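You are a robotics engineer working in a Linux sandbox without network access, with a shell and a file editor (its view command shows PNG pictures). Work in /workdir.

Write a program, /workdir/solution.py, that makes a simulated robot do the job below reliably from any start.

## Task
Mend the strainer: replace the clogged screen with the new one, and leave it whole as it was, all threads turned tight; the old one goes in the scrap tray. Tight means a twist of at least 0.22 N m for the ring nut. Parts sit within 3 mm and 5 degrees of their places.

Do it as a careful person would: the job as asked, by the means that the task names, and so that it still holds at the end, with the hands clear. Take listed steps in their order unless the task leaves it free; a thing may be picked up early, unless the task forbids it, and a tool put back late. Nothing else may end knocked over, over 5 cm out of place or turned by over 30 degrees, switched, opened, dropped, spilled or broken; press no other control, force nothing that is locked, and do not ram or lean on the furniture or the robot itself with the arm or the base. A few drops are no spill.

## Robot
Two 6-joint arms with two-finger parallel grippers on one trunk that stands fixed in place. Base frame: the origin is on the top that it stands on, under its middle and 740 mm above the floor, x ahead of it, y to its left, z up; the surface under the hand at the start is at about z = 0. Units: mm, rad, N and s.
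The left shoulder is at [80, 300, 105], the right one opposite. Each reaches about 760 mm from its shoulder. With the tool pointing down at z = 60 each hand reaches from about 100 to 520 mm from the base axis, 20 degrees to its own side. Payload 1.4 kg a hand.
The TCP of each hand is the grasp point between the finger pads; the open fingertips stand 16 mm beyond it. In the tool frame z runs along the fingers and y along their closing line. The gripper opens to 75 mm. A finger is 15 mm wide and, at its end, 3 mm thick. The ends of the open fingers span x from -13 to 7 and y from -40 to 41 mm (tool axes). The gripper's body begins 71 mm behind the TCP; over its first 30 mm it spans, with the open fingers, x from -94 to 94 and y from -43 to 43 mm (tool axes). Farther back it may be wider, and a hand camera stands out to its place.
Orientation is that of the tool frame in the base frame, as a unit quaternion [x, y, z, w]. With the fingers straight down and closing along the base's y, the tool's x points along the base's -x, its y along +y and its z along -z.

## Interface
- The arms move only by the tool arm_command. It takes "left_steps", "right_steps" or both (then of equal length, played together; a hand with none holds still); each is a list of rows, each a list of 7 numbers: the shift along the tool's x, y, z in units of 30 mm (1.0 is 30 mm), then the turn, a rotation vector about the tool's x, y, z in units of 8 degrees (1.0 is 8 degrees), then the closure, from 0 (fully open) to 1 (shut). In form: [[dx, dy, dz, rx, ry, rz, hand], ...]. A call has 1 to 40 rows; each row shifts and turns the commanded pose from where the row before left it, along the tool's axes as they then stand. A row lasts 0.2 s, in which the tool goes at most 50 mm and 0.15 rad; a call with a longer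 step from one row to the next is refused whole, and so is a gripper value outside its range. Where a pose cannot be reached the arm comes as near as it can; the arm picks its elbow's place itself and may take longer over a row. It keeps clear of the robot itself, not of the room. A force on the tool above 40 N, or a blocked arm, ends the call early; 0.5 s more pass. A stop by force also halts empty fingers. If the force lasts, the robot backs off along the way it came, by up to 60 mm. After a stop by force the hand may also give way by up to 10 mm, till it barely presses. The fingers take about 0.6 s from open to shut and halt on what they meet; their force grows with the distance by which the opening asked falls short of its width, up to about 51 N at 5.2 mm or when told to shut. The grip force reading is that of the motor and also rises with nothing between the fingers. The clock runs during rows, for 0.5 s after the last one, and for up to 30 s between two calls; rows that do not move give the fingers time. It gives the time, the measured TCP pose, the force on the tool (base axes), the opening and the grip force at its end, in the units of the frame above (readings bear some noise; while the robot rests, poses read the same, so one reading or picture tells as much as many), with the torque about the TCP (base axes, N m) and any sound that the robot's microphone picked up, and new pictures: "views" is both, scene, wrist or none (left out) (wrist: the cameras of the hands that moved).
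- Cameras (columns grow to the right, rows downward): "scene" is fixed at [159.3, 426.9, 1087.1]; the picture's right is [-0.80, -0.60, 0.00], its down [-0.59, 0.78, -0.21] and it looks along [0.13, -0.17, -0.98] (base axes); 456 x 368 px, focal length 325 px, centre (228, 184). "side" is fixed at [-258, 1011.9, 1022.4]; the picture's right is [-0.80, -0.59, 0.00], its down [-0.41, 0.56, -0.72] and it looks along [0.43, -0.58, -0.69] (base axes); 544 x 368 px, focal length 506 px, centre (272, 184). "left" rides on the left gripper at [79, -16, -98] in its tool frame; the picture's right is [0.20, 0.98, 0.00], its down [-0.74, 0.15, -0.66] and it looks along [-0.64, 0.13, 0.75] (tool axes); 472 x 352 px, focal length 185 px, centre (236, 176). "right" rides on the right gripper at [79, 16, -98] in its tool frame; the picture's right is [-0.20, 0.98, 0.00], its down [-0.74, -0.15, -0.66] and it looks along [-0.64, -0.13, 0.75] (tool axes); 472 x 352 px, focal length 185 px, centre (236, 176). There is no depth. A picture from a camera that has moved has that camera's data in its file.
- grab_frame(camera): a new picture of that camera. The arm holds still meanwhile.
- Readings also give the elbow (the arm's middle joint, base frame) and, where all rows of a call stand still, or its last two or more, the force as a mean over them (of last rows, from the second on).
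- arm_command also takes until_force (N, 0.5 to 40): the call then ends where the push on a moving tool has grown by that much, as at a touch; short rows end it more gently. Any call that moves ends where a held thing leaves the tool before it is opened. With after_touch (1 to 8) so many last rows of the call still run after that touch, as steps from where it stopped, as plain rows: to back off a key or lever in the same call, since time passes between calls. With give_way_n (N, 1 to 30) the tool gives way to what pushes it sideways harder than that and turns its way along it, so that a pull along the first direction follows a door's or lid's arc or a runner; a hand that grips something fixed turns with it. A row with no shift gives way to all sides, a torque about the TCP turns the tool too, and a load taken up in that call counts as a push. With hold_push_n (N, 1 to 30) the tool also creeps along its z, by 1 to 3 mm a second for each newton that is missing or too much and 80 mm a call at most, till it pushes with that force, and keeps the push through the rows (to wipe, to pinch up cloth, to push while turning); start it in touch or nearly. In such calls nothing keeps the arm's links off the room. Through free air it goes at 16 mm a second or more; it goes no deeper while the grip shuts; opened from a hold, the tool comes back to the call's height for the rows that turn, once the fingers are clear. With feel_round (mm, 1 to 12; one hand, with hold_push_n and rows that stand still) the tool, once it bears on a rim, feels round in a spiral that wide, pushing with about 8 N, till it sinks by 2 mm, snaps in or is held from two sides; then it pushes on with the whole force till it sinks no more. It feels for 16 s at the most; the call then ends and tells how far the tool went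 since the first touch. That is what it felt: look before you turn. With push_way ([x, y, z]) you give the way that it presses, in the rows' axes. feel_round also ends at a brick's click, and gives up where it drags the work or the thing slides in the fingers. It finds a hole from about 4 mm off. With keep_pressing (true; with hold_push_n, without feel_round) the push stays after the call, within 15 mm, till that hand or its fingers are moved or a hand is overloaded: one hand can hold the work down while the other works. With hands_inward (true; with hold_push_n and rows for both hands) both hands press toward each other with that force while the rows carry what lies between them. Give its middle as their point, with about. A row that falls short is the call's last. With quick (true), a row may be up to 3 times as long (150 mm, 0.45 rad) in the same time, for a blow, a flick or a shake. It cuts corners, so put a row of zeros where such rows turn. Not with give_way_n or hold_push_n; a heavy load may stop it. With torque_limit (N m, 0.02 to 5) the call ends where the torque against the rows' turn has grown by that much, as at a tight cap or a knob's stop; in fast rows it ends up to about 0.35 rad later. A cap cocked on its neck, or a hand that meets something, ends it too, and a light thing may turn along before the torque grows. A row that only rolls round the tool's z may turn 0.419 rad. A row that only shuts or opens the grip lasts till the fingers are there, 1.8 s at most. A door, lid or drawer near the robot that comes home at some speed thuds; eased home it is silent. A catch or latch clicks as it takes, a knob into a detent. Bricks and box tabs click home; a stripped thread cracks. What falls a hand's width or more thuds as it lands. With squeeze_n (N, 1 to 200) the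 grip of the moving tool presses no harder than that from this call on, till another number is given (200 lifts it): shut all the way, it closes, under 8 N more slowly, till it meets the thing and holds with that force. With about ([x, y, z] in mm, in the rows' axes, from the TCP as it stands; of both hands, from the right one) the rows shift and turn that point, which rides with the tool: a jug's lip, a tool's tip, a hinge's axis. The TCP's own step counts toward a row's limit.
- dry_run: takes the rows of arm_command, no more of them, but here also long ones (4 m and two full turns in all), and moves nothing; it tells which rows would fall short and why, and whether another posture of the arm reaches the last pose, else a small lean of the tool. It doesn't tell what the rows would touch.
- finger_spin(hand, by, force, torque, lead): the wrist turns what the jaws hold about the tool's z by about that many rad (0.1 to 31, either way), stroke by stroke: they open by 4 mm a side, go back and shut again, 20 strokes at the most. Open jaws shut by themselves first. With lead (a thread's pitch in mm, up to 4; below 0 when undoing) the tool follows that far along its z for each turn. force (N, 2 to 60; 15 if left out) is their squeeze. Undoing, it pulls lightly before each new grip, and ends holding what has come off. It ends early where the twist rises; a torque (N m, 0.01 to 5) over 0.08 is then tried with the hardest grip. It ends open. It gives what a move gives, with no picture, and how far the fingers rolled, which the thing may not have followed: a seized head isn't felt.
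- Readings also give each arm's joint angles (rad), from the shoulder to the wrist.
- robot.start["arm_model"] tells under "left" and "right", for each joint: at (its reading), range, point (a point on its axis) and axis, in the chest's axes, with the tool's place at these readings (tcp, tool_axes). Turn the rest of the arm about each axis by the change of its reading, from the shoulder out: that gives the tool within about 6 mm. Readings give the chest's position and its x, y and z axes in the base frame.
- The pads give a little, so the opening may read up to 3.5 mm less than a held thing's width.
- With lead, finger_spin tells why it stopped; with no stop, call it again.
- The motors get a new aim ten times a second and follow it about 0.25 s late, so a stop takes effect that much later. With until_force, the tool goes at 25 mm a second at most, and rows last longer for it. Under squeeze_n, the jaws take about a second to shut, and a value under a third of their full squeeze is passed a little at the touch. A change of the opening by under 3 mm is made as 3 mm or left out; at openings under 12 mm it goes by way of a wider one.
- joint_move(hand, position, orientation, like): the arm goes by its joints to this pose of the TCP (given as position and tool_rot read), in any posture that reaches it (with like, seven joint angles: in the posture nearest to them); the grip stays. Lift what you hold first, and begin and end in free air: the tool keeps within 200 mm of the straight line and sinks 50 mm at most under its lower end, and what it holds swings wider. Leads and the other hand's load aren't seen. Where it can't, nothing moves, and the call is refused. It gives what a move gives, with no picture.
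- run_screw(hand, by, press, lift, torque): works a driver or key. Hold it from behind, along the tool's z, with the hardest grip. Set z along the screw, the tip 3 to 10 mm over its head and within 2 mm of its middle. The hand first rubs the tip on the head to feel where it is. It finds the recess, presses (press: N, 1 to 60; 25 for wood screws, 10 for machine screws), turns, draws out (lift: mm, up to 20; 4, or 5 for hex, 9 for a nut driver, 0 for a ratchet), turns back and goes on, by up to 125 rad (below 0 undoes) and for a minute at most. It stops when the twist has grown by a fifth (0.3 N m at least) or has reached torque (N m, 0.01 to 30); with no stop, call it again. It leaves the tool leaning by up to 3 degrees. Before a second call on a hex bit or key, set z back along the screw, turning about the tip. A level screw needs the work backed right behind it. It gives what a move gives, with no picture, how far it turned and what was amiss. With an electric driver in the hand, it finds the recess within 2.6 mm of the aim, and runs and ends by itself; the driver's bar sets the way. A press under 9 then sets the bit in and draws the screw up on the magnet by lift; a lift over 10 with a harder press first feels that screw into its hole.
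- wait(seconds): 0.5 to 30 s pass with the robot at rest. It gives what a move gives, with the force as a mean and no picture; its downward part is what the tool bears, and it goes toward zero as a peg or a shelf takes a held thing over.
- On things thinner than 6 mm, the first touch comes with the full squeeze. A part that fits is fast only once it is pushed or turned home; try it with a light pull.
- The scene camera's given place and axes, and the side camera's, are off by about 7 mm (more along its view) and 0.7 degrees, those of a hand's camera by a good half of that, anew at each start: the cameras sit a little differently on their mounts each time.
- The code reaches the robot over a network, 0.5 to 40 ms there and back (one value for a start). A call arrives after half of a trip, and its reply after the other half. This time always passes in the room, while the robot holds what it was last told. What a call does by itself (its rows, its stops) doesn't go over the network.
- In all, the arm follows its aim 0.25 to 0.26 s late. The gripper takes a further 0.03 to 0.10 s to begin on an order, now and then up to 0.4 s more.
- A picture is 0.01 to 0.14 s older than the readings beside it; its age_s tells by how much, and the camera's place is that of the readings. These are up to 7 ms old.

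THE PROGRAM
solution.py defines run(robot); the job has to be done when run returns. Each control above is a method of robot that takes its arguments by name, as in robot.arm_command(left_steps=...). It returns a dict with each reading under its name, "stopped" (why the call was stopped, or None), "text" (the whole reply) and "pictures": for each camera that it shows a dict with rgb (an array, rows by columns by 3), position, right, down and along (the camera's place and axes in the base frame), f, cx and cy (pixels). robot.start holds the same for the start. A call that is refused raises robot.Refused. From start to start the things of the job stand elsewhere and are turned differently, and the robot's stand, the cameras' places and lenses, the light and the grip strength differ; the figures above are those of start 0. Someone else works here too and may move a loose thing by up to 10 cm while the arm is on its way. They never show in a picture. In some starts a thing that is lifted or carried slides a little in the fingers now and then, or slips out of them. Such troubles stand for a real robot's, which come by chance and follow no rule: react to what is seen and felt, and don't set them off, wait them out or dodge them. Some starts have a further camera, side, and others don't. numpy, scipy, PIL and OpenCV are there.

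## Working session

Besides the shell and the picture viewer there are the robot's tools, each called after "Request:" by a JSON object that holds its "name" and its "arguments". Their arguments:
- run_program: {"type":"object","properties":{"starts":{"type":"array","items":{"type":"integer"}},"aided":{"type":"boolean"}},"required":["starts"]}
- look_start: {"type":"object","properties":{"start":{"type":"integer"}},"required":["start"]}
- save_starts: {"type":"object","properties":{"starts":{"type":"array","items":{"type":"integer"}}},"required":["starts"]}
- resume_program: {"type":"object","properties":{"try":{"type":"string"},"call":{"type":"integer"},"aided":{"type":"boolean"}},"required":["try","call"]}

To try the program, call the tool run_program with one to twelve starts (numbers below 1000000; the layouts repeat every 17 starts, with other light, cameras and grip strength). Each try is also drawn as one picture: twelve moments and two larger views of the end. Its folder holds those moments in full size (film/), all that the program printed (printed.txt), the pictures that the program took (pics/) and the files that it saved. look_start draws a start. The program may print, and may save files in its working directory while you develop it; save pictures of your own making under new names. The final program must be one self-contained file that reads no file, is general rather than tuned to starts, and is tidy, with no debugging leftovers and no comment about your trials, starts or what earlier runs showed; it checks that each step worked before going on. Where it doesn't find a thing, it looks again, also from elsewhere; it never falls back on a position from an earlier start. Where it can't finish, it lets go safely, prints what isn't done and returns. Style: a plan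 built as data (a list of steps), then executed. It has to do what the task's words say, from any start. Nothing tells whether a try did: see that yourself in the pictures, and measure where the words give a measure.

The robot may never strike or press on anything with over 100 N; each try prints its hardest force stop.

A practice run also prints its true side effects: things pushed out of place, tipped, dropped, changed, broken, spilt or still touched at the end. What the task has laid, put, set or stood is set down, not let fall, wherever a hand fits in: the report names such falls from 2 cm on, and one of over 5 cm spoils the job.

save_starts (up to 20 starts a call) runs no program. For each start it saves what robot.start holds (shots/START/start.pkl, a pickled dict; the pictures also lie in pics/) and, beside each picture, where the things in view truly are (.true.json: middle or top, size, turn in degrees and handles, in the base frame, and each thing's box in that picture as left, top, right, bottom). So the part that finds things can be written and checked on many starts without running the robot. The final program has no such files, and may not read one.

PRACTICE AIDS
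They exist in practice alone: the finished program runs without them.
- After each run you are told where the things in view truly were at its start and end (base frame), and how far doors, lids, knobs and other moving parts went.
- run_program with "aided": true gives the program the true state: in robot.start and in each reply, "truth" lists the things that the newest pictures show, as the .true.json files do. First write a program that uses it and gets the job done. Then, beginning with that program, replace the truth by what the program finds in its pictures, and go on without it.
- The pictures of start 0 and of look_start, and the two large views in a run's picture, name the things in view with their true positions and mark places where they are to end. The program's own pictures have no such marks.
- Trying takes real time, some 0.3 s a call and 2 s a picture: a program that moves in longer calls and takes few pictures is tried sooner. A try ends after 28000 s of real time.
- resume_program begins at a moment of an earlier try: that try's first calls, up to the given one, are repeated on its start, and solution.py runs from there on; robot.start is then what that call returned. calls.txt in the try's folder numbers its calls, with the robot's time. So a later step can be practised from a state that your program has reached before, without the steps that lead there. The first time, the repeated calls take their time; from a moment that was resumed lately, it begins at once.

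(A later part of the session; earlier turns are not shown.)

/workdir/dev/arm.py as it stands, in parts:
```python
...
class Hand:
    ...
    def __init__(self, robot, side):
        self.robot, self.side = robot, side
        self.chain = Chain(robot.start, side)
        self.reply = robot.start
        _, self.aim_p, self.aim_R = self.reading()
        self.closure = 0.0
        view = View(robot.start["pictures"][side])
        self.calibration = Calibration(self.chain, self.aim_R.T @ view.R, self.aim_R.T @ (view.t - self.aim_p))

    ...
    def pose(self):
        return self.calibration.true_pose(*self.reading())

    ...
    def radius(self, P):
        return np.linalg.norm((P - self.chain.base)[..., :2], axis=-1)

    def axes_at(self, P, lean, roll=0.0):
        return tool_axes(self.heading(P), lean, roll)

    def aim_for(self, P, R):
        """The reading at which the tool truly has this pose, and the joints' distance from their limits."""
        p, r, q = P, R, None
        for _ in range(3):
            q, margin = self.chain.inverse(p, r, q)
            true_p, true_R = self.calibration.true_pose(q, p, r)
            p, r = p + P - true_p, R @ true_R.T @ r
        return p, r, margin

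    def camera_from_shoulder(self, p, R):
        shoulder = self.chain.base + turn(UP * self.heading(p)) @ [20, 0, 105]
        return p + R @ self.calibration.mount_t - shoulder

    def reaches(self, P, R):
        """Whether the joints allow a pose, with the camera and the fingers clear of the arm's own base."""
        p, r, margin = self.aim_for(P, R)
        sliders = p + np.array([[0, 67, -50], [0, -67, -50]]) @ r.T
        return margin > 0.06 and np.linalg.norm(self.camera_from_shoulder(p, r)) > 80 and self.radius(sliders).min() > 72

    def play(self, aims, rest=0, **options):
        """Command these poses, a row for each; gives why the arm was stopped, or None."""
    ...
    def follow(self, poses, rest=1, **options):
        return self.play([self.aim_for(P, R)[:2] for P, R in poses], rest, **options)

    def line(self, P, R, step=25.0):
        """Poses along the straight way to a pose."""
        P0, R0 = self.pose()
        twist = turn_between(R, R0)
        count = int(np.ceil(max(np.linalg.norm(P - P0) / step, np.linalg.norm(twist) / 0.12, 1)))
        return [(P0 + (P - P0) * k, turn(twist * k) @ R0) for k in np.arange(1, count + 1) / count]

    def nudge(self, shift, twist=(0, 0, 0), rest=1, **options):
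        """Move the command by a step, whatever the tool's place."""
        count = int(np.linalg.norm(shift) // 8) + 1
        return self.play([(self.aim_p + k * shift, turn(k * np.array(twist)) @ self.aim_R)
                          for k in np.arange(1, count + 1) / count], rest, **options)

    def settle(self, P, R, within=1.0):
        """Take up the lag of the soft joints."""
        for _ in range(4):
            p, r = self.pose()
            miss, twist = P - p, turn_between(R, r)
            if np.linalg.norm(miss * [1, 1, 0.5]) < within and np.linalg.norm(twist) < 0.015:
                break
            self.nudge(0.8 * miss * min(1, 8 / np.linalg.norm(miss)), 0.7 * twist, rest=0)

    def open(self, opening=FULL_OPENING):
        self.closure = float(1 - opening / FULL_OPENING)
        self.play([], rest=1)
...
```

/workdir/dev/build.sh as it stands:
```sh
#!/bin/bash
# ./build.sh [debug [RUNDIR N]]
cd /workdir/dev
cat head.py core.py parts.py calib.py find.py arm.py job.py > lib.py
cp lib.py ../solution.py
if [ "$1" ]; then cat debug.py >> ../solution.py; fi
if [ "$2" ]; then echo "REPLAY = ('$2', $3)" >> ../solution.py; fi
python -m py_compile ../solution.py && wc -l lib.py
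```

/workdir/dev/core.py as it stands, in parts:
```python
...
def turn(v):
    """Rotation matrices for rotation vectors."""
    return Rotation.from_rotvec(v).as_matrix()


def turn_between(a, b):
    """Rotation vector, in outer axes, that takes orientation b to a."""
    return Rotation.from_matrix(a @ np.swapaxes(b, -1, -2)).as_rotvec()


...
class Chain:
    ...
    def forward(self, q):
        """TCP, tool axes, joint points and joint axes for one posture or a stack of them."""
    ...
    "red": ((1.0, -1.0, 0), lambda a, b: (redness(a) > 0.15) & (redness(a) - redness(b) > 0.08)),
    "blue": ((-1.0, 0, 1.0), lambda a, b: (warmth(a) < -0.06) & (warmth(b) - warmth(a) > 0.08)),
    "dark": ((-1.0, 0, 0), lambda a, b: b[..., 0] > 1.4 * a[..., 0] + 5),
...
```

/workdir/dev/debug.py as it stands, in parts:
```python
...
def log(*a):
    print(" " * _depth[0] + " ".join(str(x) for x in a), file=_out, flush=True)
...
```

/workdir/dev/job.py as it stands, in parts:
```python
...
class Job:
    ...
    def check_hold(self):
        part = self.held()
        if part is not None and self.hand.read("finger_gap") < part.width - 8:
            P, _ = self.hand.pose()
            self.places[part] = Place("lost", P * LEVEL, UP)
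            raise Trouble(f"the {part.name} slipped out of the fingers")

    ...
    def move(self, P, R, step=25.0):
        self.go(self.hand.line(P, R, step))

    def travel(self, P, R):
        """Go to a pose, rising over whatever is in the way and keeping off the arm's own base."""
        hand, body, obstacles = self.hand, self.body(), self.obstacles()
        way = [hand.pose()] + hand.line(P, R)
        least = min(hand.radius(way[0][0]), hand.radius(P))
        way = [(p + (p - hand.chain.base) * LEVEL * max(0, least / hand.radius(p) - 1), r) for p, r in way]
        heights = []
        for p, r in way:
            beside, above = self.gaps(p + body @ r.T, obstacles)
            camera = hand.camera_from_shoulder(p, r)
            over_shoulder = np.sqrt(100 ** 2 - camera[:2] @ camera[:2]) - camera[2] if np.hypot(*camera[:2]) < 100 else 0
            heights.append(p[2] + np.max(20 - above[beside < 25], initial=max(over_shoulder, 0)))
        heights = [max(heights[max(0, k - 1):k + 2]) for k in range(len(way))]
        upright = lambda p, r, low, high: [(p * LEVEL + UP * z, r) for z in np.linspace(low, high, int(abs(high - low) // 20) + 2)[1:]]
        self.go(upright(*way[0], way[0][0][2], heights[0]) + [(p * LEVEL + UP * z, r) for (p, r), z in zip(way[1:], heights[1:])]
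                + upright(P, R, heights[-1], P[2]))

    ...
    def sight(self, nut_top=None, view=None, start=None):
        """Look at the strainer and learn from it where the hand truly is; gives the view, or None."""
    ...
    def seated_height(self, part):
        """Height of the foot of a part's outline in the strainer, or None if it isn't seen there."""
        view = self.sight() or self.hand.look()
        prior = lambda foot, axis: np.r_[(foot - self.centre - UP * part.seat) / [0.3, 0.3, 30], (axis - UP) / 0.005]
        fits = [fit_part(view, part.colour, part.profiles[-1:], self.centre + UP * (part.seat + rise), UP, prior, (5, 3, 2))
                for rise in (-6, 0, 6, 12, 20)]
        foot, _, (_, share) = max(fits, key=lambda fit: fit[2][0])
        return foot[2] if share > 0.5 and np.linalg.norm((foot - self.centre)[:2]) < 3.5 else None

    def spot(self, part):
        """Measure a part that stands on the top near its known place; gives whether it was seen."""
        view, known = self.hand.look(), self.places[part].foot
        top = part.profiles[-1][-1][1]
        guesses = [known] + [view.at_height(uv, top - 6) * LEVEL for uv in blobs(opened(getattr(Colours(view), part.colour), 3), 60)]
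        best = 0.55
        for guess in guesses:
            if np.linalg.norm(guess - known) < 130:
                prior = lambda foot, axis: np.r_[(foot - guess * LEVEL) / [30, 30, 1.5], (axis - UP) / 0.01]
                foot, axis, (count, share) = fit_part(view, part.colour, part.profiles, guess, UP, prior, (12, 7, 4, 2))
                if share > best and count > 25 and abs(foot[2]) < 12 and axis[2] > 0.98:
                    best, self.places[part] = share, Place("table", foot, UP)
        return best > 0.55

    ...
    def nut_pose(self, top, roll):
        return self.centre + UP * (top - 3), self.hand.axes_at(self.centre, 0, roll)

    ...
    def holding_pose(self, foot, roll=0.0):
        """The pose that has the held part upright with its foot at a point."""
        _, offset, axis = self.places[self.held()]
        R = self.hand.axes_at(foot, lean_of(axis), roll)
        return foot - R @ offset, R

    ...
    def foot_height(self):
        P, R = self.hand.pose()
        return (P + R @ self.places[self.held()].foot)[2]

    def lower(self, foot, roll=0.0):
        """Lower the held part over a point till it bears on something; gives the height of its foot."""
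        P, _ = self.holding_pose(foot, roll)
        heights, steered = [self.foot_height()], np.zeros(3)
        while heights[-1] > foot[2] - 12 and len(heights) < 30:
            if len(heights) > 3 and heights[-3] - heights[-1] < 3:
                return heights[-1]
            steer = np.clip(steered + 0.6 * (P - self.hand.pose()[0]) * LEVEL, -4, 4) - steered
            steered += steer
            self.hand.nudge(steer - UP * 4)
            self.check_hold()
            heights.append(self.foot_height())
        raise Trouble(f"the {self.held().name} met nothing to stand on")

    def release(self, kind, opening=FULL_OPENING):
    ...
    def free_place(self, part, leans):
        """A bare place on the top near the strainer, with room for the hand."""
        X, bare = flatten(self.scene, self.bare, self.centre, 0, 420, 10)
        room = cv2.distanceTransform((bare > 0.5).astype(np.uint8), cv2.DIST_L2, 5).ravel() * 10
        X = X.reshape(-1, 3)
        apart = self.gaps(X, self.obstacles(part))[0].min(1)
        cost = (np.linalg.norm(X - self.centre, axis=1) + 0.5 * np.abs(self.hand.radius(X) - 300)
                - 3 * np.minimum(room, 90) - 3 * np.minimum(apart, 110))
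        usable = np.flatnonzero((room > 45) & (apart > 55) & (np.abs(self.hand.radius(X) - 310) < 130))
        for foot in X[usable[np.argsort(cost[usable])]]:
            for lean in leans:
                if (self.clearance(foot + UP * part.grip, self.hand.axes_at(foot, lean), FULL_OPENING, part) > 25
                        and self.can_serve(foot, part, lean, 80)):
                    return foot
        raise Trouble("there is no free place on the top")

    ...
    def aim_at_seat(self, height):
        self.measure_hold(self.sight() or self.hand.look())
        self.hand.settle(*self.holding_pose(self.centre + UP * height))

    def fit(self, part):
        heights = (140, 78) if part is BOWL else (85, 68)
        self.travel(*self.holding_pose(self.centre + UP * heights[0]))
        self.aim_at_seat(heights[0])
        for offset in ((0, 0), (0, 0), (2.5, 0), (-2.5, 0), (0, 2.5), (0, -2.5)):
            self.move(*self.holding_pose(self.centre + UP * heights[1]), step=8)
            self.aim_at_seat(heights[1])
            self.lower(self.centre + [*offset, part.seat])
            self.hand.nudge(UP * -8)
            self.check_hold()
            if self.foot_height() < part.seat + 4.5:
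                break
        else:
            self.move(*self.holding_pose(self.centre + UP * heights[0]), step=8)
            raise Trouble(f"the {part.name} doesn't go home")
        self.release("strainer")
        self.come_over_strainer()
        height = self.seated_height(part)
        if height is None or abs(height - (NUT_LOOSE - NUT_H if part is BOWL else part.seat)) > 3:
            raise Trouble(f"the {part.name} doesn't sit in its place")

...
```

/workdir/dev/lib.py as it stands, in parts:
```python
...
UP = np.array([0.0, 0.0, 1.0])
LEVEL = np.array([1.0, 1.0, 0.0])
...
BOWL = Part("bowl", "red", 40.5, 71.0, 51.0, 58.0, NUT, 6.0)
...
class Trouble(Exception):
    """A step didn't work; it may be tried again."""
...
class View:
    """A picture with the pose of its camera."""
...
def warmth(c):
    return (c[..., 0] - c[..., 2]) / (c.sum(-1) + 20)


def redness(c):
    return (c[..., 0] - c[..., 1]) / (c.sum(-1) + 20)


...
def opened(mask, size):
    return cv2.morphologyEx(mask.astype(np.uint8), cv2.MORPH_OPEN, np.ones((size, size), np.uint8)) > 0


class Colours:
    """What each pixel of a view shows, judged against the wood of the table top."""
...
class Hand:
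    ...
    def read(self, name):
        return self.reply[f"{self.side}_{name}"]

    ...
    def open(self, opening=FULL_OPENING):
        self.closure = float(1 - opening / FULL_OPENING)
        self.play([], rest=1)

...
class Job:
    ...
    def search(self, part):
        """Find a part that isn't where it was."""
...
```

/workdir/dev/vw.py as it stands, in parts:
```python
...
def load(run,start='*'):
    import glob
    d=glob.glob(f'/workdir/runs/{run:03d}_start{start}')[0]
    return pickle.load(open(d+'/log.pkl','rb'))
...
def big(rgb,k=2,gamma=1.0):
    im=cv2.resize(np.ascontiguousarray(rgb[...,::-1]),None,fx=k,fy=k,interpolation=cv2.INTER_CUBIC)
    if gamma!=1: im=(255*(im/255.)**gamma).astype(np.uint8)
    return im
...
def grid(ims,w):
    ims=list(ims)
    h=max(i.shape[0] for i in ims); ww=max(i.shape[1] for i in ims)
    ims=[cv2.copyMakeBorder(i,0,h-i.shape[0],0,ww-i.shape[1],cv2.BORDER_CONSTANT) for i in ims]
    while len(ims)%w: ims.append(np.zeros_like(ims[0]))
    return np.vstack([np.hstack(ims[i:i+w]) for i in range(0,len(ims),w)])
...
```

Request:
{"name": "run_program", "arguments": {"starts": [1001,2002,3003,4004,5005,6006,70007,80008,90009,100010,200011,300012], "aided": true}}

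```text
start 1001: the program ran to its end; ended at 381 s after 223 calls; force stops 0; side effects: none; picture: runs/016_start1001/film.png
truly, at the start (base frame, mm): screen middle [151.0, 190.0, 39.0], turned 90.0 degrees; strainer bowl middle [300.0, 100.0, 93.0], turned -90.0 degrees; ring nut middle [300.0, 100.0, 62.0], turned -90.0 degrees; clogged screen middle [300.0, 100.0, 83.0], turned -90.0 degrees; scrap tray top [300.0, -170.0, 4.0], turned -90.0 degrees; scrap tray middle [300.0, -170.0, 20.0], turned -90.0 degrees; leaflet middle [542.0, 148.0, 133.0], turned -106.0 degrees
truly, at the end (base frame, mm): screen middle [299.0, 100.0, 83.0], turned 76.0 degrees; strainer bowl middle [300.0, 100.0, 93.0], turned -89.0 degrees; ring nut middle [300.0, 100.0, 62.0], turned -71.0 degrees; clogged screen middle [292.0, -136.0, 43.0], turned -111.0 degrees; scrap tray top [300.0, -170.0, 4.0], turned -90.0 degrees
The strainer is mended.

start 2002: the program ran to its end; ended at 375 s after 221 calls; force stops 0; side effects: none; picture: runs/016_start2002/film.png
truly, at the start (base frame, mm): screen middle [216.0, 383.0, 39.0], turned -86.0 degrees; strainer bowl middle [200.0, 200.0, 93.0], turned -90.0 degrees; ring nut middle [200.0, 200.0, 62.0], turned -90.0 degrees; clogged screen middle [200.0, 200.0, 83.0], turned -90.0 degrees; scrap tray top [200.0, -70.0, 4.0], turned -90.0 degrees; leaflet middle [450.0, 302.0, 133.0], turned -95.0 degrees; scrap tray middle [200.0, -70.0, 20.0], turned -90.0 degrees
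truly, at the end (base frame, mm): screen middle [200.0, 201.0, 83.0], turned -142.0 degrees; strainer bowl middle [200.0, 200.0, 93.0], turned -89.0 degrees; ring nut middle [200.0, 200.0, 62.0], turned -78.0 degrees; clogged screen middle [208.0, -63.0, 43.0], turned -123.0 degrees; scrap tray top [200.0, -70.0, 4.0], turned -90.0 degrees
The strainer is mended.

start 3003: the program ran to its end; ended at 378 s after 223 calls; force stops 0; side effects: none; picture: runs/016_start3003/film.png
truly, at the start (base frame, mm): screen middle [178.0, 168.0, 39.0], turned 115.0 degrees; strainer bowl middle [350.0, 50.0, 93.0], turned -90.0 degrees; ring nut middle [350.0, 50.0, 62.0], turned -90.0 degrees; clogged screen middle [350.0, 50.0, 83.0], turned -90.0 degrees; scrap tray top [350.0, -220.0, 4.0], turned -90.0 degrees; scrap tray middle [350.0, -220.0, 20.0], turned -90.0 degrees; leaflet middle [568.0, -38.0, 133.0], turned -102.0 degrees
truly, at the end (base frame, mm): screen middle [351.0, 50.0, 83.0], turned 124.0 degrees; strainer bowl middle [349.0, 50.0, 93.0], turned -106.0 degrees; ring nut middle [350.0, 50.0, 62.0], turned -85.0 degrees; clogged screen middle [349.0, -181.0, 43.0], turned -109.0 degrees; scrap tray top [350.0, -220.0, 4.0], turned -90.0 degrees; scrap tray middle [350.0, -220.0, 20.0], turned -90.0 degrees
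The strainer is mended.

start 4004: the program ran to its end; ended at 374 s after 220 calls; force stops 0; side effects: none; picture: runs/016_start4004/film.png
truly, at the start (base frame, mm): screen middle [101.0, 146.0, 39.0], turned -59.0 degrees; strainer bowl middle [300.0, 100.0, 93.0], turned -90.0 degrees; ring nut middle [300.0, 100.0, 62.0], turned -90.0 degrees; clogged screen middle [300.0, 100.0, 83.0], turned -90.0 degrees; scrap tray top [300.0, -170.0, 4.0], turned -90.0 degrees; scrap tray middle [300.0, -170.0, 20.0], turned -90.0 degrees; leaflet middle [526.0, 62.0, 133.0], turned -91.0 degrees
truly, at the end (base frame, mm): screen middle [300.0, 100.0, 83.0], turned -71.0 degrees; strainer bowl middle [301.0, 100.0, 93.0], turned -89.0 degrees; ring nut middle [300.0, 100.0, 62.0], turned -76.0 degrees; clogged screen middle [283.0, -139.0, 43.0], turned -112.0 degrees; scrap tray top [300.0, -170.0, 4.0], turned -90.0 degrees
The strainer is mended.

start 5005: the program ran to its end; ended at 383 s after 224 calls; force stops 0; side effects: none; picture: runs/016_start5005/film.png
truly, at the start (base frame, mm): screen middle [265.0, 469.0, 39.0], turned -157.0 degrees; strainer bowl middle [300.0, 200.0, 93.0], turned -90.0 degrees; ring nut middle [300.0, 200.0, 62.0], turned -90.0 degrees; clogged screen middle [300.0, 200.0, 83.0], turned -90.0 degrees; scrap tray top [300.0, -70.0, 4.0], turned -90.0 degrees; leaflet middle [582.0, 228.0, 133.0], turned -92.0 degrees; scrap tray middle [300.0, -70.0, 20.0], turned -90.0 degrees
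truly, at the end (base frame, mm): screen middle [301.0, 200.0, 83.0], turned 146.0 degrees; strainer bowl middle [300.0, 200.0, 93.0], turned -96.0 degrees; ring nut middle [300.0, 200.0, 62.0], turned -78.0 degrees; clogged screen middle [292.0, -28.0, 43.0], turned -124.0 degrees; scrap tray top [300.0, -70.0, 4.0], turned -90.0 degrees
The strainer is mended.

start 6006: the program ran to its end; ended at 384 s after 229 calls; force stops 0; side effects: none; picture: runs/016_start6006/film.png
truly, at the start (base frame, mm): screen middle [228.0, 156.0, 39.0], turned 127.0 degrees; strainer bowl middle [350.0, 50.0, 93.0], turned -90.0 degrees; ring nut middle [350.0, 50.0, 62.0], turned -90.0 degrees; clogged screen middle [350.0, 50.0, 83.0], turned -90.0 degrees; scrap tray top [350.0, -220.0, 4.0], turned -90.0 degrees; scrap tray middle [350.0, -220.0, 20.0], turned -90.0 degrees; leaflet middle [578.0, 77.0, 133.0], turned -82.0 degrees
truly, at the end (base frame, mm): screen middle [350.0, 51.0, 83.0], turned 126.0 degrees; strainer bowl middle [350.0, 50.0, 93.0], turned -110.0 degrees; ring nut middle [350.0, 50.0, 62.0], turned -78.0 degrees; clogged screen middle [346.0, -189.0, 43.0], turned -109.0 degrees; scrap tray top [350.0, -220.0, 4.0], turned -90.0 degrees
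The strainer is mended.

start 70007: the program ran to its end; ended at 380 s after 227 calls; force stops 0; side effects: none; picture: runs/016_start70007/film.png
truly, at the start (base frame, mm): screen middle [258.0, 465.0, 39.0], turned -41.0 degrees; strainer bowl middle [300.0, 350.0, 93.0], turned -90.0 degrees; ring nut middle [300.0, 350.0, 62.0], turned -90.0 degrees; clogged screen middle [300.0, 350.0, 83.0], turned -90.0 degrees; scrap tray top [300.0, 80.0, 4.0], turned -90.0 degrees; leaflet middle [572.0, 245.0, 133.0], turned -81.0 degrees; scrap tray middle [300.0, 80.0, 20.0], turned -90.0 degrees
truly, at the end (base frame, mm): screen middle [299.0, 350.0, 83.0], turned -116.0 degrees; strainer bowl middle [300.0, 350.0, 93.0], turned -88.0 degrees; ring nut middle [300.0, 350.0, 62.0], turned -82.0 degrees; clogged screen middle [302.0, 84.0, 43.0], turned -146.0 degrees
The strainer is mended.

start 80008: the program ran to its end; ended at 375 s after 216 calls; force stops 0; side effects: none; picture: runs/016_start80008/film.png
truly, at the start (base frame, mm): screen middle [302.0, 438.0, 39.0], turned 49.0 degrees; strainer bowl middle [250.0, 300.0, 93.0], turned -90.0 degrees; ring nut middle [250.0, 300.0, 62.0], turned -90.0 degrees; clogged screen middle [250.0, 300.0, 83.0], turned -90.0 degrees; scrap tray top [250.0, 30.0, 4.0], turned -90.0 degrees; leaflet middle [482.0, 403.0, 133.0], turned -101.0 degrees; scrap tray middle [250.0, 30.0, 20.0], turned -90.0 degrees
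truly, at the end (base frame, mm): screen middle [250.0, 300.0, 83.0], turned 18.0 degrees; strainer bowl middle [250.0, 301.0, 93.0], turned -151.0 degrees; ring nut middle [250.0, 300.0, 62.0], turned -65.0 degrees; clogged screen middle [251.0, 29.0, 43.0], turned -146.0 degrees; scrap tray top [250.0, 30.0, 4.0], turned -90.0 degrees
The strainer is mended.

start 90009: the program ran to its end; ended at 369 s after 216 calls; force stops 0; side effects: none; picture: runs/016_start90009/film.png
truly, at the start (base frame, mm): screen middle [178.0, 168.0, 39.0], turned 115.0 degrees; strainer bowl middle [350.0, 50.0, 93.0], turned -90.0 degrees; ring nut middle [350.0, 50.0, 62.0], turned -90.0 degrees; clogged screen middle [350.0, 50.0, 83.0], turned -90.0 degrees; scrap tray top [350.0, -220.0, 4.0], turned -90.0 degrees; scrap tray middle [350.0, -220.0, 20.0], turned -90.0 degrees; leaflet middle [568.0, -38.0, 133.0], turned -102.0 degrees
truly, at the end (base frame, mm): screen middle [351.0, 50.0, 83.0], turned 121.0 degrees; strainer bowl middle [350.0, 50.0, 93.0], turned -89.0 degrees; ring nut middle [350.0, 50.0, 62.0], turned -85.0 degrees; clogged screen middle [342.0, -175.0, 43.0], turned -109.0 degrees; scrap tray top [350.0, -220.0, 4.0], turned -90.0 degrees; scrap tray middle [350.0, -220.0, 20.0], turned -90.0 degrees
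The strainer is mended.

start 100010: the program ran to its end; ended at 368 s after 220 calls; force stops 0; side effects: none; picture: runs/016_start100010/film.png
truly, at the start (base frame, mm): screen middle [343.0, 569.0, 39.0], turned -174.0 degrees; strainer bowl middle [300.0, 350.0, 93.0], turned -90.0 degrees; ring nut middle [300.0, 350.0, 62.0], turned -90.0 degrees; clogged screen middle [300.0, 350.0, 83.0], turned -90.0 degrees; scrap tray top [300.0, 80.0, 4.0], turned -90.0 degrees; leaflet middle [507.0, 456.0, 133.0], turned -81.0 degrees; scrap tray middle [300.0, 80.0, 20.0], turned -90.0 degrees
truly, at the end (base frame, mm): screen middle [300.0, 350.0, 83.0], turned 154.0 degrees; strainer bowl middle [300.0, 350.0, 93.0], turned -91.0 degrees; ring nut middle [300.0, 350.0, 62.0], turned -82.0 degrees; clogged screen middle [309.0, 81.0, 43.0], turned -142.0 degrees; scrap tray top [300.0, 80.0, 4.0], turned -90.0 degrees
The strainer is mended.

start 200011: the program ran to its end; ended at 375 s after 219 calls; force stops 0; side effects: none; picture: runs/016_start200011/film.png
truly, at the start (base frame, mm): screen middle [302.0, 438.0, 39.0], turned 49.0 degrees; strainer bowl middle [250.0, 300.0, 93.0], turned -90.0 degrees; ring nut middle [250.0, 300.0, 62.0], turned -90.0 degrees; clogged screen middle [250.0, 300.0, 83.0], turned -90.0 degrees; scrap tray top [250.0, 30.0, 4.0], turned -90.0 degrees; leaflet middle [482.0, 403.0, 133.0], turned -101.0 degrees; scrap tray middle [250.0, 30.0, 20.0], turned -90.0 degrees
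truly, at the end (base frame, mm): screen middle [250.0, 300.0, 83.0], turned 14.0 degrees; strainer bowl middle [250.0, 300.0, 93.0], turned -89.0 degrees; ring nut middle [250.0, 300.0, 62.0], turned -78.0 degrees; clogged screen middle [249.0, 26.0, 43.0], turned -141.0 degrees; scrap tray top [250.0, 30.0, 4.0], turned -90.0 degrees
The strainer is mended.

start 300012: the program ran to its end; ended at 211 s after 157 calls; force stops 0; side effects: none; picture: runs/016_start300012/film.png
truly, at the start (base frame, mm): screen middle [216.0, 383.0, 39.0], turned -86.0 degrees; strainer bowl middle [200.0, 200.0, 93.0], turned -90.0 degrees; ring nut middle [200.0, 200.0, 62.0], turned -90.0 degrees; clogged screen middle [200.0, 200.0, 83.0], turned -90.0 degrees; scrap tray top [200.0, -70.0, 4.0], turned -90.0 degrees; leaflet middle [450.0, 302.0, 133.0], turned -95.0 degrees; scrap tray middle [200.0, -70.0, 20.0], turned -90.0 degrees
truly, at the end (base frame, mm): screen middle [216.0, 383.0, 39.0], turned -86.0 degrees; strainer bowl middle [69.0, 109.0, 35.0], turned -142.0 degrees; ring nut middle [69.0, 108.0, 10.0], turned -101.0 degrees; clogged screen middle [204.0, -64.0, 43.0], turned -124.0 degrees; scrap tray top [200.0, -70.0, 4.0], turned -90.0 degrees; leaflet middle [450.0, 302.0, 133.0], turned -95.0 degrees
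fit the new screen: the new screen isn't where it was seen
fit the new screen: the new screen isn't where it was seen
fit the new screen: the new screen isn't where it was seen
fit the new screen: the new screen isn't where it was seen
Not done: fit the new screen; put the bowl and its nut back; turn the ring nut tight; take the hand away
```

```bash
cd /workdir/dev; python ana.py 16; grep -A32 "> bring new screen" ../runs/016_start300012/log.txt | head -36 | cut -c1-140
```

```text
016_start1001 Fmax 12 (0.05,0.40) low 1 5 43 59 top 72.48 79.91 72.30 Tz 0.5 nosight 0  
016_start2002 Fmax 16 (0.25,0)(0.25,0)(0.05,0) low 5 8 44 60 top 72.60 80.33 72.36 Tz 0.65 nosight 0  
016_start3003 Fmax 12 (0.55,0)(0.15,0) low 2 7 44 59 top 71.84 79.93 72.13 Tz 0.62 nosight 0  
016_start4004 Fmax 11 (0.35,0.80) low 2 5 44 59 top 72.37 79.98 72.12 Tz 0.58 nosight 0  
016_start5005 Fmax 14 (0.25,0)(0.25,0) low 2 9 45 61 top 71.97 79.64 72.06 Tz 0.58 nosight 0   TILT@160 stra [306. 199. 115.] 14 SLIDE bowl [  8.5   0.4  -5.3 -10.9]
016_start6006 Fmax 10 (0.65,0) low 0 6 43 60 top 72.24 80.03 72.44 Tz 0.59 nosight 0  
016_start70007 Fmax 15 (0.35,0.80) low 0 9 44 59 top 72.50 79.92 72.25 Tz 0.51 nosight 0  
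016_start80008 Fmax 15  low 1 7 44 60 top 72.18 79.87 72.08 Tz 0.58 nosight 0  
016_start90009 Fmax 11 (0.55,0)(0.15,0) low 2 8 42 59 top 71.80 79.86 72.10 Tz 0.67 nosight 0  
016_start100010 Fmax 14  low 0 9 43 60 top 72.34 80.32 72.07 Tz 0.52 nosight 0  
016_start200011 Fmax 15  low 3 5 44 59 top 72.30 80.38 72.43 Tz 0.49 nosight 0  
016_start300012 Fmax 14 (0.25,0)(0.05,0)(0.05,0)(0.05,0)(0.05,0)(0.05,0)(0.05,0)(0.05,0)(0.05,0)(0.05,0)(0.05,0)(0.05,0)(0.05,0)(0.05,0)(0.05,0)(0.05,0)(0.05,0) low 4 7 top 72.06 Tz nosight 0 ["the new screen isn't where it was seen"] 
> bring new screen strainer
 > keep_track
  106 look scene scre[216, 383, 39] y-86 t0 stra[69, 109, 35] y-142 t0 ring[69, 108, 10] y-101 t0 clog[204, -64, 43] y-124 t0 scra[200, -70,
 > pick_up new screen [204.5 203.3  44. ]
  > withdraw
   107 t184 n1 P [210.6 -65.7 120.1] lag [ 0.6  0.9 -0.2] F [0.1, -0.4, -0.4] Tz 0.01 gap 75.0 
  > choose_grip new screen [218.9 389.5   0. ] [204.5 203.3  44. ]
  < choose_grip (0.05,0) 
  > travel [218.9 389.5 134. ] R
   108 t189 n22 P [220.7 388.4 137.4] lag [ 1.8 -1.1  3.4] F [-0.4, -0.8, -1.0] Tz 0.04 gap 75.0 
  > spot new screen
   109 look left scre[216, 383, 39] y-86 t0 stra[69, 109, 35] y-142 t0 ring[69, 108, 10] y-101 t0 clog[204, -64, 43] y-124 t0
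     part [215.8 390.9   0.4] [-0.  -0.1 57.3] (55,0.53)
     part [215.7 390.9   0.5] [-0.  -0.  57.3] (54,0.52)
  < spot False 
  > withdraw
  > search new screen
   110 look scene scre[216, 383, 39] y-86 t0 stra[69, 109, 35] y-142 t0 ring[69, 108, 10] y-101 t0 clog[204, -64, 43] y-124 t0
  < search None {new screen:table[219.9 389.1   0. ][ 0.   0.  57.3]}
  > choose_grip new screen [219.9 389.1   0. ] [204.5 203.3  44. ]
  < choose_grip (0.05,0) 
  > travel [219.9 389.1 134. ] R
   111 t190 n4 P [222.3 389.5 138.2] lag [2.5 0.3 4.2] F [-0.3, 0.3, 1.6] Tz 0.03 gap 75.0 
  > spot new screen
   112 look left scre[216, 383, 39] y-86 t0 stra[69, 109, 35] y-142 t0 ring[69, 108, 10] y-101 t0 clog[204, -64, 43] y-124 t0
     part [216.1 390.7   0.4] [-0.  -0.  57.3] (52,0.50)
     part [216.1 390.7   0.4] [-0.  -0.  57.3] (52,0.50)
  < spot False 
  > withdraw
  > search new screen
   113 look scene scre[216, 383, 39] y-86 t0 stra[69, 109, 35] y-142 t0 ring[69, 108, 10] y-101 t0 clog[204, -64, 43] y-124 t0
  < search None {new screen:table[219.8 388.9   0. ][ 0.   0.  57.3]}
  > choose_grip new screen [219.8 388.9   0. ] [204.5 203.3  44. ]
--
> bring new screen strainer
 > keep_track
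```

```bash
cd /workdir/dev; grep -A60 "> fit bowl" ../runs/016_start5005/log.txt | grep -v "sight\|cam \[" | cut -c1-175 | sed -E 's/scre\[[^]]*\] y[-0-9]+ t[0-9]+//' | head -50; cat > x3.py <<'E'
import vw,cv2,numpy as np
from lib import *
st,L=vw.load(16,300012)
p=L[108][3]['pictures']['left']
a=vw.big(p['rgb'],2)
b=vw.big(p['rgb'][60:200,170:310],5)
cv2.imwrite('../view/a.png',vw.grid([a,b],2))
E
python x3.py
```

```text
 > fit bowl
  > travel [314.2 206.1 190.4] R
   154 t242 n12 P [319.3 205.8 190.6] lag [ 5.1 -0.3  0.2] F [0.0, 0.0, -0.1] Tz -0.02 gap 39.7 
  > aim_at_seat 140
    155 look left  stra[305, 199, 174] y-90 t1 ring[305, 198, 143] y-48 t1 clog[292, -28, 43] y-124 t0 scra[300, -70, 20] y-90 t0
   > measure_hold view
      part [13.3 -0.9 54.7] [-13.8  -0.  -55.6] (60,1.00)
   < measure_hold None {bowl:hand[11.9 -0.9 48.9][-13.8  -0.  -55.6]}
   156 t242 n1 P [317.1 205.8 188.2] lag [ 6.  -0.9 -2. ] F [-2.0, 0.9, -3.1] Tz -0.02 gap 39.7 
   157 t243 n1 P [315.9 206.4 188.3] lag [ 6.1 -0.9 -3.5] F [0.4, -0.4, -0.3] Tz -0.05 gap 39.7 
   158 t244 n1 P [315.2 206.8 190.9] lag [ 5.8 -0.7 -2.4] F [-2.4, 0.5, -2.8] Tz -0.03 gap 39.7 
  < aim_at_seat None {bowl:hand[11.9 -0.9 48.9][-13.8  -0.  -55.6]}
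  159 t246 n9 P [321.1 204.9 130.9] lag [ 5.5 -1.7  2.6] F [0.9, -0.3, 2.8] Tz 0.02 gap 39.1 
  > aim_at_seat 78
    160 look left  stra[306, 199, 115] y-96 t14 ring[299, 201, 85] y-56 t14 clog[292, -28, 43] y-124 t0 scra[300, -70, 20] y-90 t0
   > measure_hold view
      part [23.  -0.5 49. ] [-24.7  -0.  -51.7] (57,0.95)
   < measure_hold None {bowl:hand[20.4 -0.5 43.6][-24.7  -0.  -51.7]}
   161 t247 n1 P [316.7 206.2 131.5] lag [ 6.  -1.7  7.7] F [0.4, 0.7, 6.2] Tz 0.0 gap 39.1 
   162 t248 n1 P [316.  205.9 130.2] lag [ 6.4 -2.  11. ] F [-0.2, -0.3, 5.7] Tz 0.0 gap 39.1 
   163 t249 n1 P [315.6 206.2 125.7] lag [ 6.6 -2.   9.8] F [-1.3, 0.6, 5.6] Tz 0.02 gap 39.1 
  < aim_at_seat None {bowl:hand[20.4 -0.5 43.6][-24.7  -0.  -51.7]}
  > lower [315.5 205.7  58. ]
   164 t250 n2 P [315.6 206.1 121.1] lag [ 6.8 -2.2  9.2] F [-1.3, 0.6, 4.0] Tz -0.02 gap 39.1 
   165 t251 n2 P [315.8 205.4 111.5] lag [ 7.1 -3.   3.6] F [1.2, -0.1, 3.9] Tz -0.02 gap 39.1 
   166 t252 n2 P [316.  205.5 109.4] lag [ 7.6 -3.4  5.5] F [1.3, -0.6, 6.3] Tz 0.0 gap 39.1 
   167 t252 n2 P [315.8 205.8 109.1] lag [ 7.7 -3.6  9.2] F [-0.5, -1.4, 6.9] Tz 0.01 gap 39.1 
  < lower 60.99 
  168 t254 n3 P [315.8 205.6 108.4] lag [ 7.8 -3.8 16.6] F [-3.5, 0.6, 13.5] Tz 0.0 gap 39.1 
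  > release strainer
   169 t255 n2 P [315.9 205.7 109.3] lag [ 7.8 -3.7  1.8] F [-2.0, 1.8, -0.5] Tz 0.0 gap 39.1 
   170 t256 n1 P [313.6 206.8 106.3] lag [ 5.5 -2.6 -1.3] F [-1.2, 0.5, -0.5] Tz 0.01 gap 75.0 
   171 t257 n6 P [320.6 205.2 160.3] lag [ 4.8 -0.4 -3.1] F [-1.0, -0.1, -0.9] Tz 0.01 gap 75.0 
  < release None {bowl:strainer[315.5 205.7  58. ][ 0.   0.  57.3]}
  > come_over_strainer
   > travel [315.5 205.7 165. ] R
    172 t259 n5 P [320.3 206.1 163.3] lag [ 4.8  0.4 -1.7] F [-1.1, 1.1, -0.9] Tz -0.01 gap 75.0 
  > seated_height bowl
    173 look left  stra[302, 199, 96] y-95 t6 ring[300, 200, 70] y-41 t0 clog[292, -28, 43] y-124 t0 scra[300, -70, 20] y-90 t0
     part [315.3 205.8  59.6] [-0.   0.  57.3] (55,0.92)
     part [315.3 205.8  59.6] [-0.   0.  57.3] (55,0.92)
     part [315.3 205.8  59.6] [-0.   0.  57.3] (55,0.92)
     part [315.3 205.8  59.6] [-0.   0.  57.3] (55,0.92)
     part [315.4 205.6  74.9] [ 0.  -0.  57.3] (19,0.32)
  < seated_height 59.64 
 < fit None {bowl:strainer[315.5 205.7  58. ][ 0.   0.  57.3]}
< bring None {bowl:strainer[315.5 205.7  58. ][ 0.   0.  57.3]}
> tighten_nut
 > come_over_strainer
  > travel [315.5 205.7 165. ] R
```

View /workdir/view/a.png

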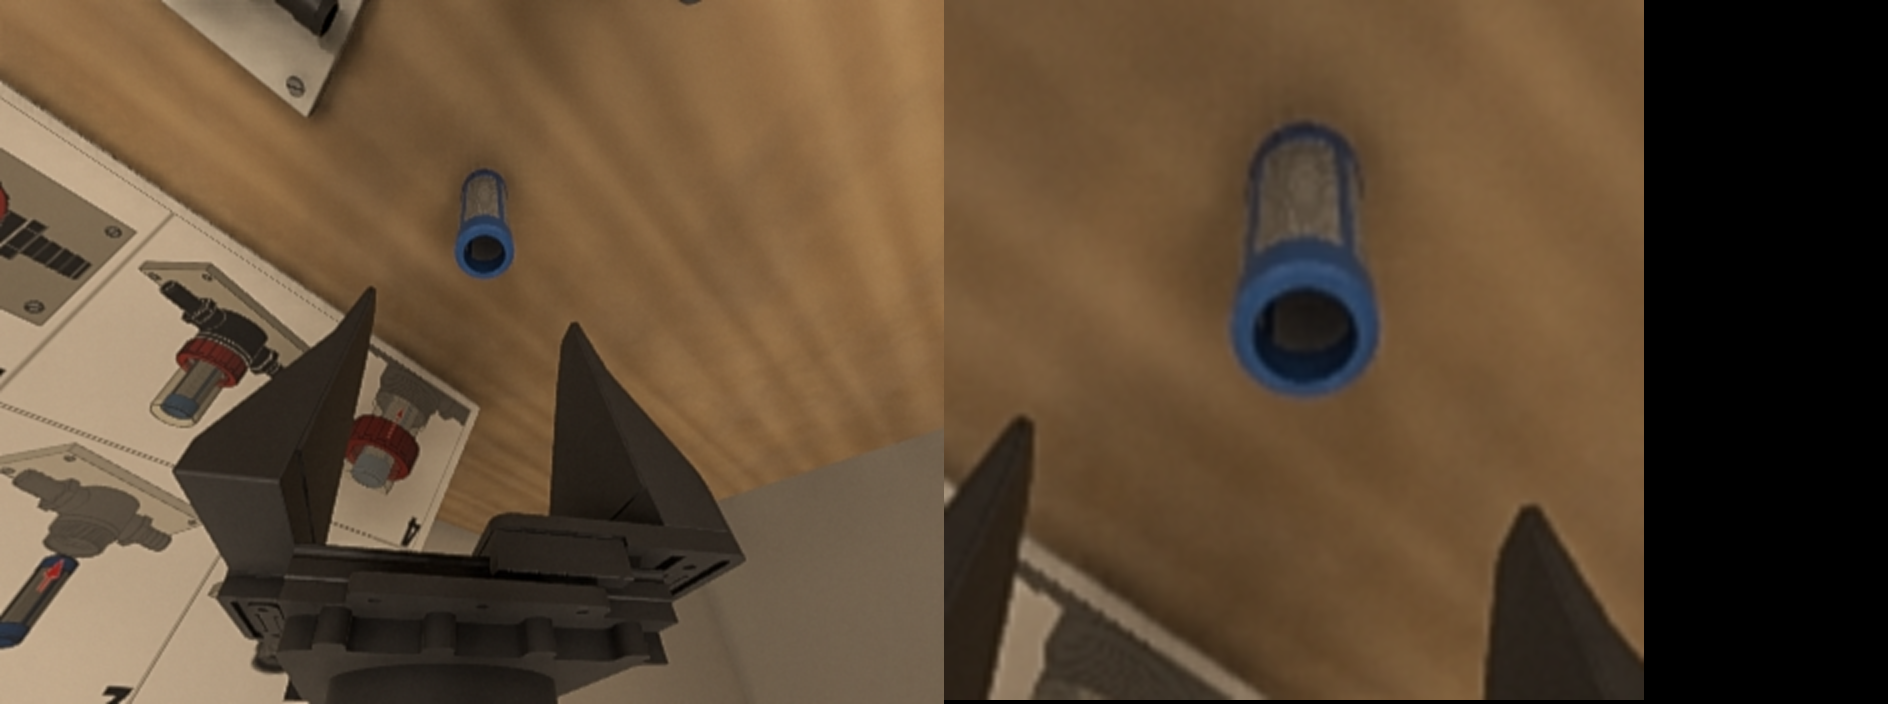

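```bash
cd /workdir/dev; cat > x4.py <<'E'
import vw,cv2,re,glob,pickle,numpy as np
from lib import *
np.set_printoptions(suppress=True,precision=2,linewidth=200)
rows=[]
for d in sorted(glob.glob('../runs/01[356]_start*')):
    txt=open(d+'/log.txt').read()
    m=re.search(r'> spot new screen\n\s*(\d+) look',txt)
    st,L=pickle.load(open(d+'/log.pkl','rb'))
    v=View(L[int(m.group(1))-1][3]['pictures']['left']); c=Colours(v); im=cv2.GaussianBlur(v.rgb,(0,0),.8)
    wood=np.median(im[c.table],0); b=opened(c.blue,3)
    b[:, :180]=0; b[:,300:]=0; b[200:]=0
    blue=np.median(im[b],0)
    sh=re.findall(r'\((\d+),(\S+)\)\n',txt[m.start():])[0]
    rows.append((round(float(warmth(blue)),2),round(float(warmth(wood)),2),round(float(redness(wood)),2),wood,blue,sh,d[8:]))
for r in sorted(rows,key=lambda r:r[0])[::2]: print(*r)
E
python x4.py
```

```text
-0.29 0.14 0.05 [95.24 83.26 59.23] [27.96 49.53 78.61] ('87', '0.84') 013_start3
-0.26 0.14 0.06 [113.76  95.52  72.17] [33.54 52.55 83.82] ('86', '0.83') 013_start1
-0.25 0.16 0.07 [113.29  92.06  66.35] [32.43 50.33 77.26] ('88', '0.85') 016_start100010
-0.24 0.15 0.07 [123.81 102.36  74.83] [36.24 53.74 81.9 ] ('87', '0.84') 015_start9
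-0.23 0.17 0.07 [115.11  93.46  63.95] [39.57 61.95 88.6 ] ('85', '0.82') 013_start6
-0.23 0.16 0.07 [114.44  93.28  66.58] [31.35 47.69 70.86] ('80', '0.77') 015_start18
-0.22 0.17 0.08 [142.01 113.93  82.02] [44.86 63.51 93.97] ('80', '0.77') 013_start5
-0.22 0.17 0.08 [136.07 108.83  76.38] [41.97 61.08 88.57] ('82', '0.77') 015_start14
-0.22 0.18 0.09 [111.64  87.17  61.34] [37.48 53.69 80.4 ] ('71', '0.70') 016_start2002
-0.21 0.17 0.07 [176.6  144.55 101.17] [ 51.04  73.36 101.55] ('81', '0.78') 015_start10
-0.21 0.19 0.09 [163.37 127.99  86.81] [ 52.16  73.09 103.89] ('88', '0.85') 015_start16
-0.2 0.19 0.08 [124.58  99.56  65.61] [38.31 54.57 75.08] ('77', '0.74') 015_start12
-0.2 0.21 0.09 [82.57 63.88 40.14] [26.64 38.44 54.22] ('75', '0.72') 015_start4
-0.2 0.19 0.09 [118.14  92.93  63.24] [35.64 50.21 71.6 ] ('60', '0.59') 016_start3003
-0.19 0.21 0.09 [111.76  86.2   55.  ] [31.46 45.34 61.87] ('75', '0.72') 016_start70007
-0.18 0.21 0.1 [123.81  93.96  60.62] [37.11 49.59 67.91] ('60', '0.58') 015_start11
```

```bash
cd /workdir/dev
python - <<'E'
s=open('arm.py').read()
s=s.replace('''        self.closure = 0.0
''','''        self.closure = 0.0
        self.trim = np.zeros((2, 3))    # shift and turn by which the command has to lead the soft joints
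''',1)
s=s.replace('''        """The reading at which the tool truly has this pose, and the joints' distance from their limits."""''','''        """The reading at which the tool truly has this pose, its joint angles and their distance from the limits."""''')
s=s.replace("        return p, r, margin\n","        return p, r, q, margin\n")
s=s.replace('''        """Whether the joints allow a pose, with the camera and the fingers clear of the arm's own base."""
        p, r, margin = self.aim_for(P, R)
        sliders = p + np.array([[0, 67, -50], [0, -67, -50]]) @ r.T
        return margin > 0.06 and np.linalg.norm(self.camera_from_shoulder(p, r)) > 80 and self.radius(sliders).min() > 72
''','''        """Whether the joints allow a pose, with the hand clear of the arm's own base and of the trunk."""
        p, r, q, margin = self.aim_for(P, R)
        sliders = p + np.array([[0, 67, -50], [0, -67, -50]]) @ r.T
        wrist = self.chain.forward(q)[2][3:, :2]
        return (margin > 0.06 and np.linalg.norm(self.camera_from_shoulder(p, r)) > 80
                and self.radius(sliders).min() > 72 and np.linalg.norm(wrist, axis=1).min() > 95)
''')
s=s.replace('''        return self.play([self.aim_for(P, R)[:2] for P, R in poses], rest, **options)
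''','''        aims = [self.aim_for(P, R)[:2] for P, R in poses]
        return self.play([(p + self.trim[0], turn(self.trim[1]) @ r) for p, r in aims], rest, **options)
''')
s=s.replace('''        for _ in range(4):
            p, r = self.pose()
            miss, twist''','''        for _ in range(5):
            p, r = self.pose()
            miss, twist''')
s=s.replace('''0.7 * twist, rest=0)
''','''0.7 * twist, rest=0)
        p, r, _, _ = self.aim_for(P, R)
        self.trim = np.array([np.clip((self.aim_p - p) * LEVEL, -9, 9), np.clip(turn_between(self.aim_R, r) * LEVEL, -0.04, 0.04)])
''')
open('arm.py','w').write(s)
s=open('job.py').read()
s=s.replace('''        way = [hand.pose()] + hand.line(P, R)
''','''        way = [hand.pose()] + hand.line(P, R)
        if np.linalg.norm((P - way[0][0]) * LEVEL) > 40:
            hand.trim = np.zeros((2, 3))
''')
s=s.replace('''        best = 0.55
''','''        best = 0.4
''').replace("return best > 0.55","return best > 0.4").replace("count > 25 and abs(foot[2])","count > 30 and abs(foot[2])")
s=s.replace('''        self.sight()
        self.move(*self.nut_pose(top, roll))
''','''        self.sight()
        self.hand.settle(self.centre + UP * 112, self.hand.axes_at(self.centre, 0.1), within=2)
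        self.move(*self.nut_pose(top, roll))
''')
s=s.replace("(np.abs(self.hand.radius(X) - 310) < 130))","(np.abs(self.hand.radius(X) - 310) < 130)\n                                & (np.linalg.norm(X, axis=1) > 180))")
s=s.replace('''    def lower(self, foot, roll=0.0):
        """Lower the held part over a point till it bears on something; gives the height of its foot."""
        P, _ = self.holding_pose(foot, roll)
        heights, steered = [self.foot_height()], np.zeros(3)
        while heights[-1] > foot[2] - 12 and len(heights) < 30:
            if len(heights) > 3 and heights[-3] - heights[-1] < 3:
                return heights[-1]
            steer = np.clip(steered + 0.6 * (P - self.hand.pose()[0]) * LEVEL, -4, 4) - steered
''','''    def lower(self, foot, roll=0.0, halt=-np.inf):
        """Lower the held part over a point till it bears on something or is down to halt; gives its foot's height."""
        P, _ = self.holding_pose(foot, roll)
        heights, steered = [self.foot_height()], np.zeros(3)
        while heights[-1] > foot[2] - 12 and len(heights) < 40:
            if heights[-1] < halt or len(heights) > 3 and heights[-3] - heights[-1] < 3:
                return heights[-1]
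            steer = np.clip(steered + 0.6 * (P - self.hand.pose()[0]) * LEVEL, -6, 6) - steered
''')
old=s[s.index("    def fit(self, part):"):s.index("        self.release(\"strainer\")")]
new='''    def fit(self, part):
        clear, near = (140, 80) if part is BOWL else (85, 70)
        self.travel(*self.holding_pose(self.centre + UP * clear))
        for offset in ((0, 0), (0, 0), (2.5, 0), (-2.5, 0), (0, 2.5), (0, -2.5)):
            seat = self.centre + [*offset, part.seat]
            self.aim_at_seat(clear)
            if self.lower(seat, halt=near) < near:
                self.aim_at_seat(self.foot_height())
                self.lower(seat)
                self.hand.nudge(UP * -8)
                self.check_hold()
                if self.foot_height() < part.seat + 4.5:
                    break
            self.move(*self.holding_pose(self.centre + UP * clear), step=8)
        else:
            raise Trouble(f"the {part.name} doesn't go home")
'''
s=s.replace(old,new)
open('job.py','w').write(s)
s=open('core.py').read()
s=s.replace("(warmth(a) < -0.06) &","(warmth(a) < -0.04) &")
open('core.py','w').write(s)
E
./build.sh debug
```

```text
1237 lib.py
```

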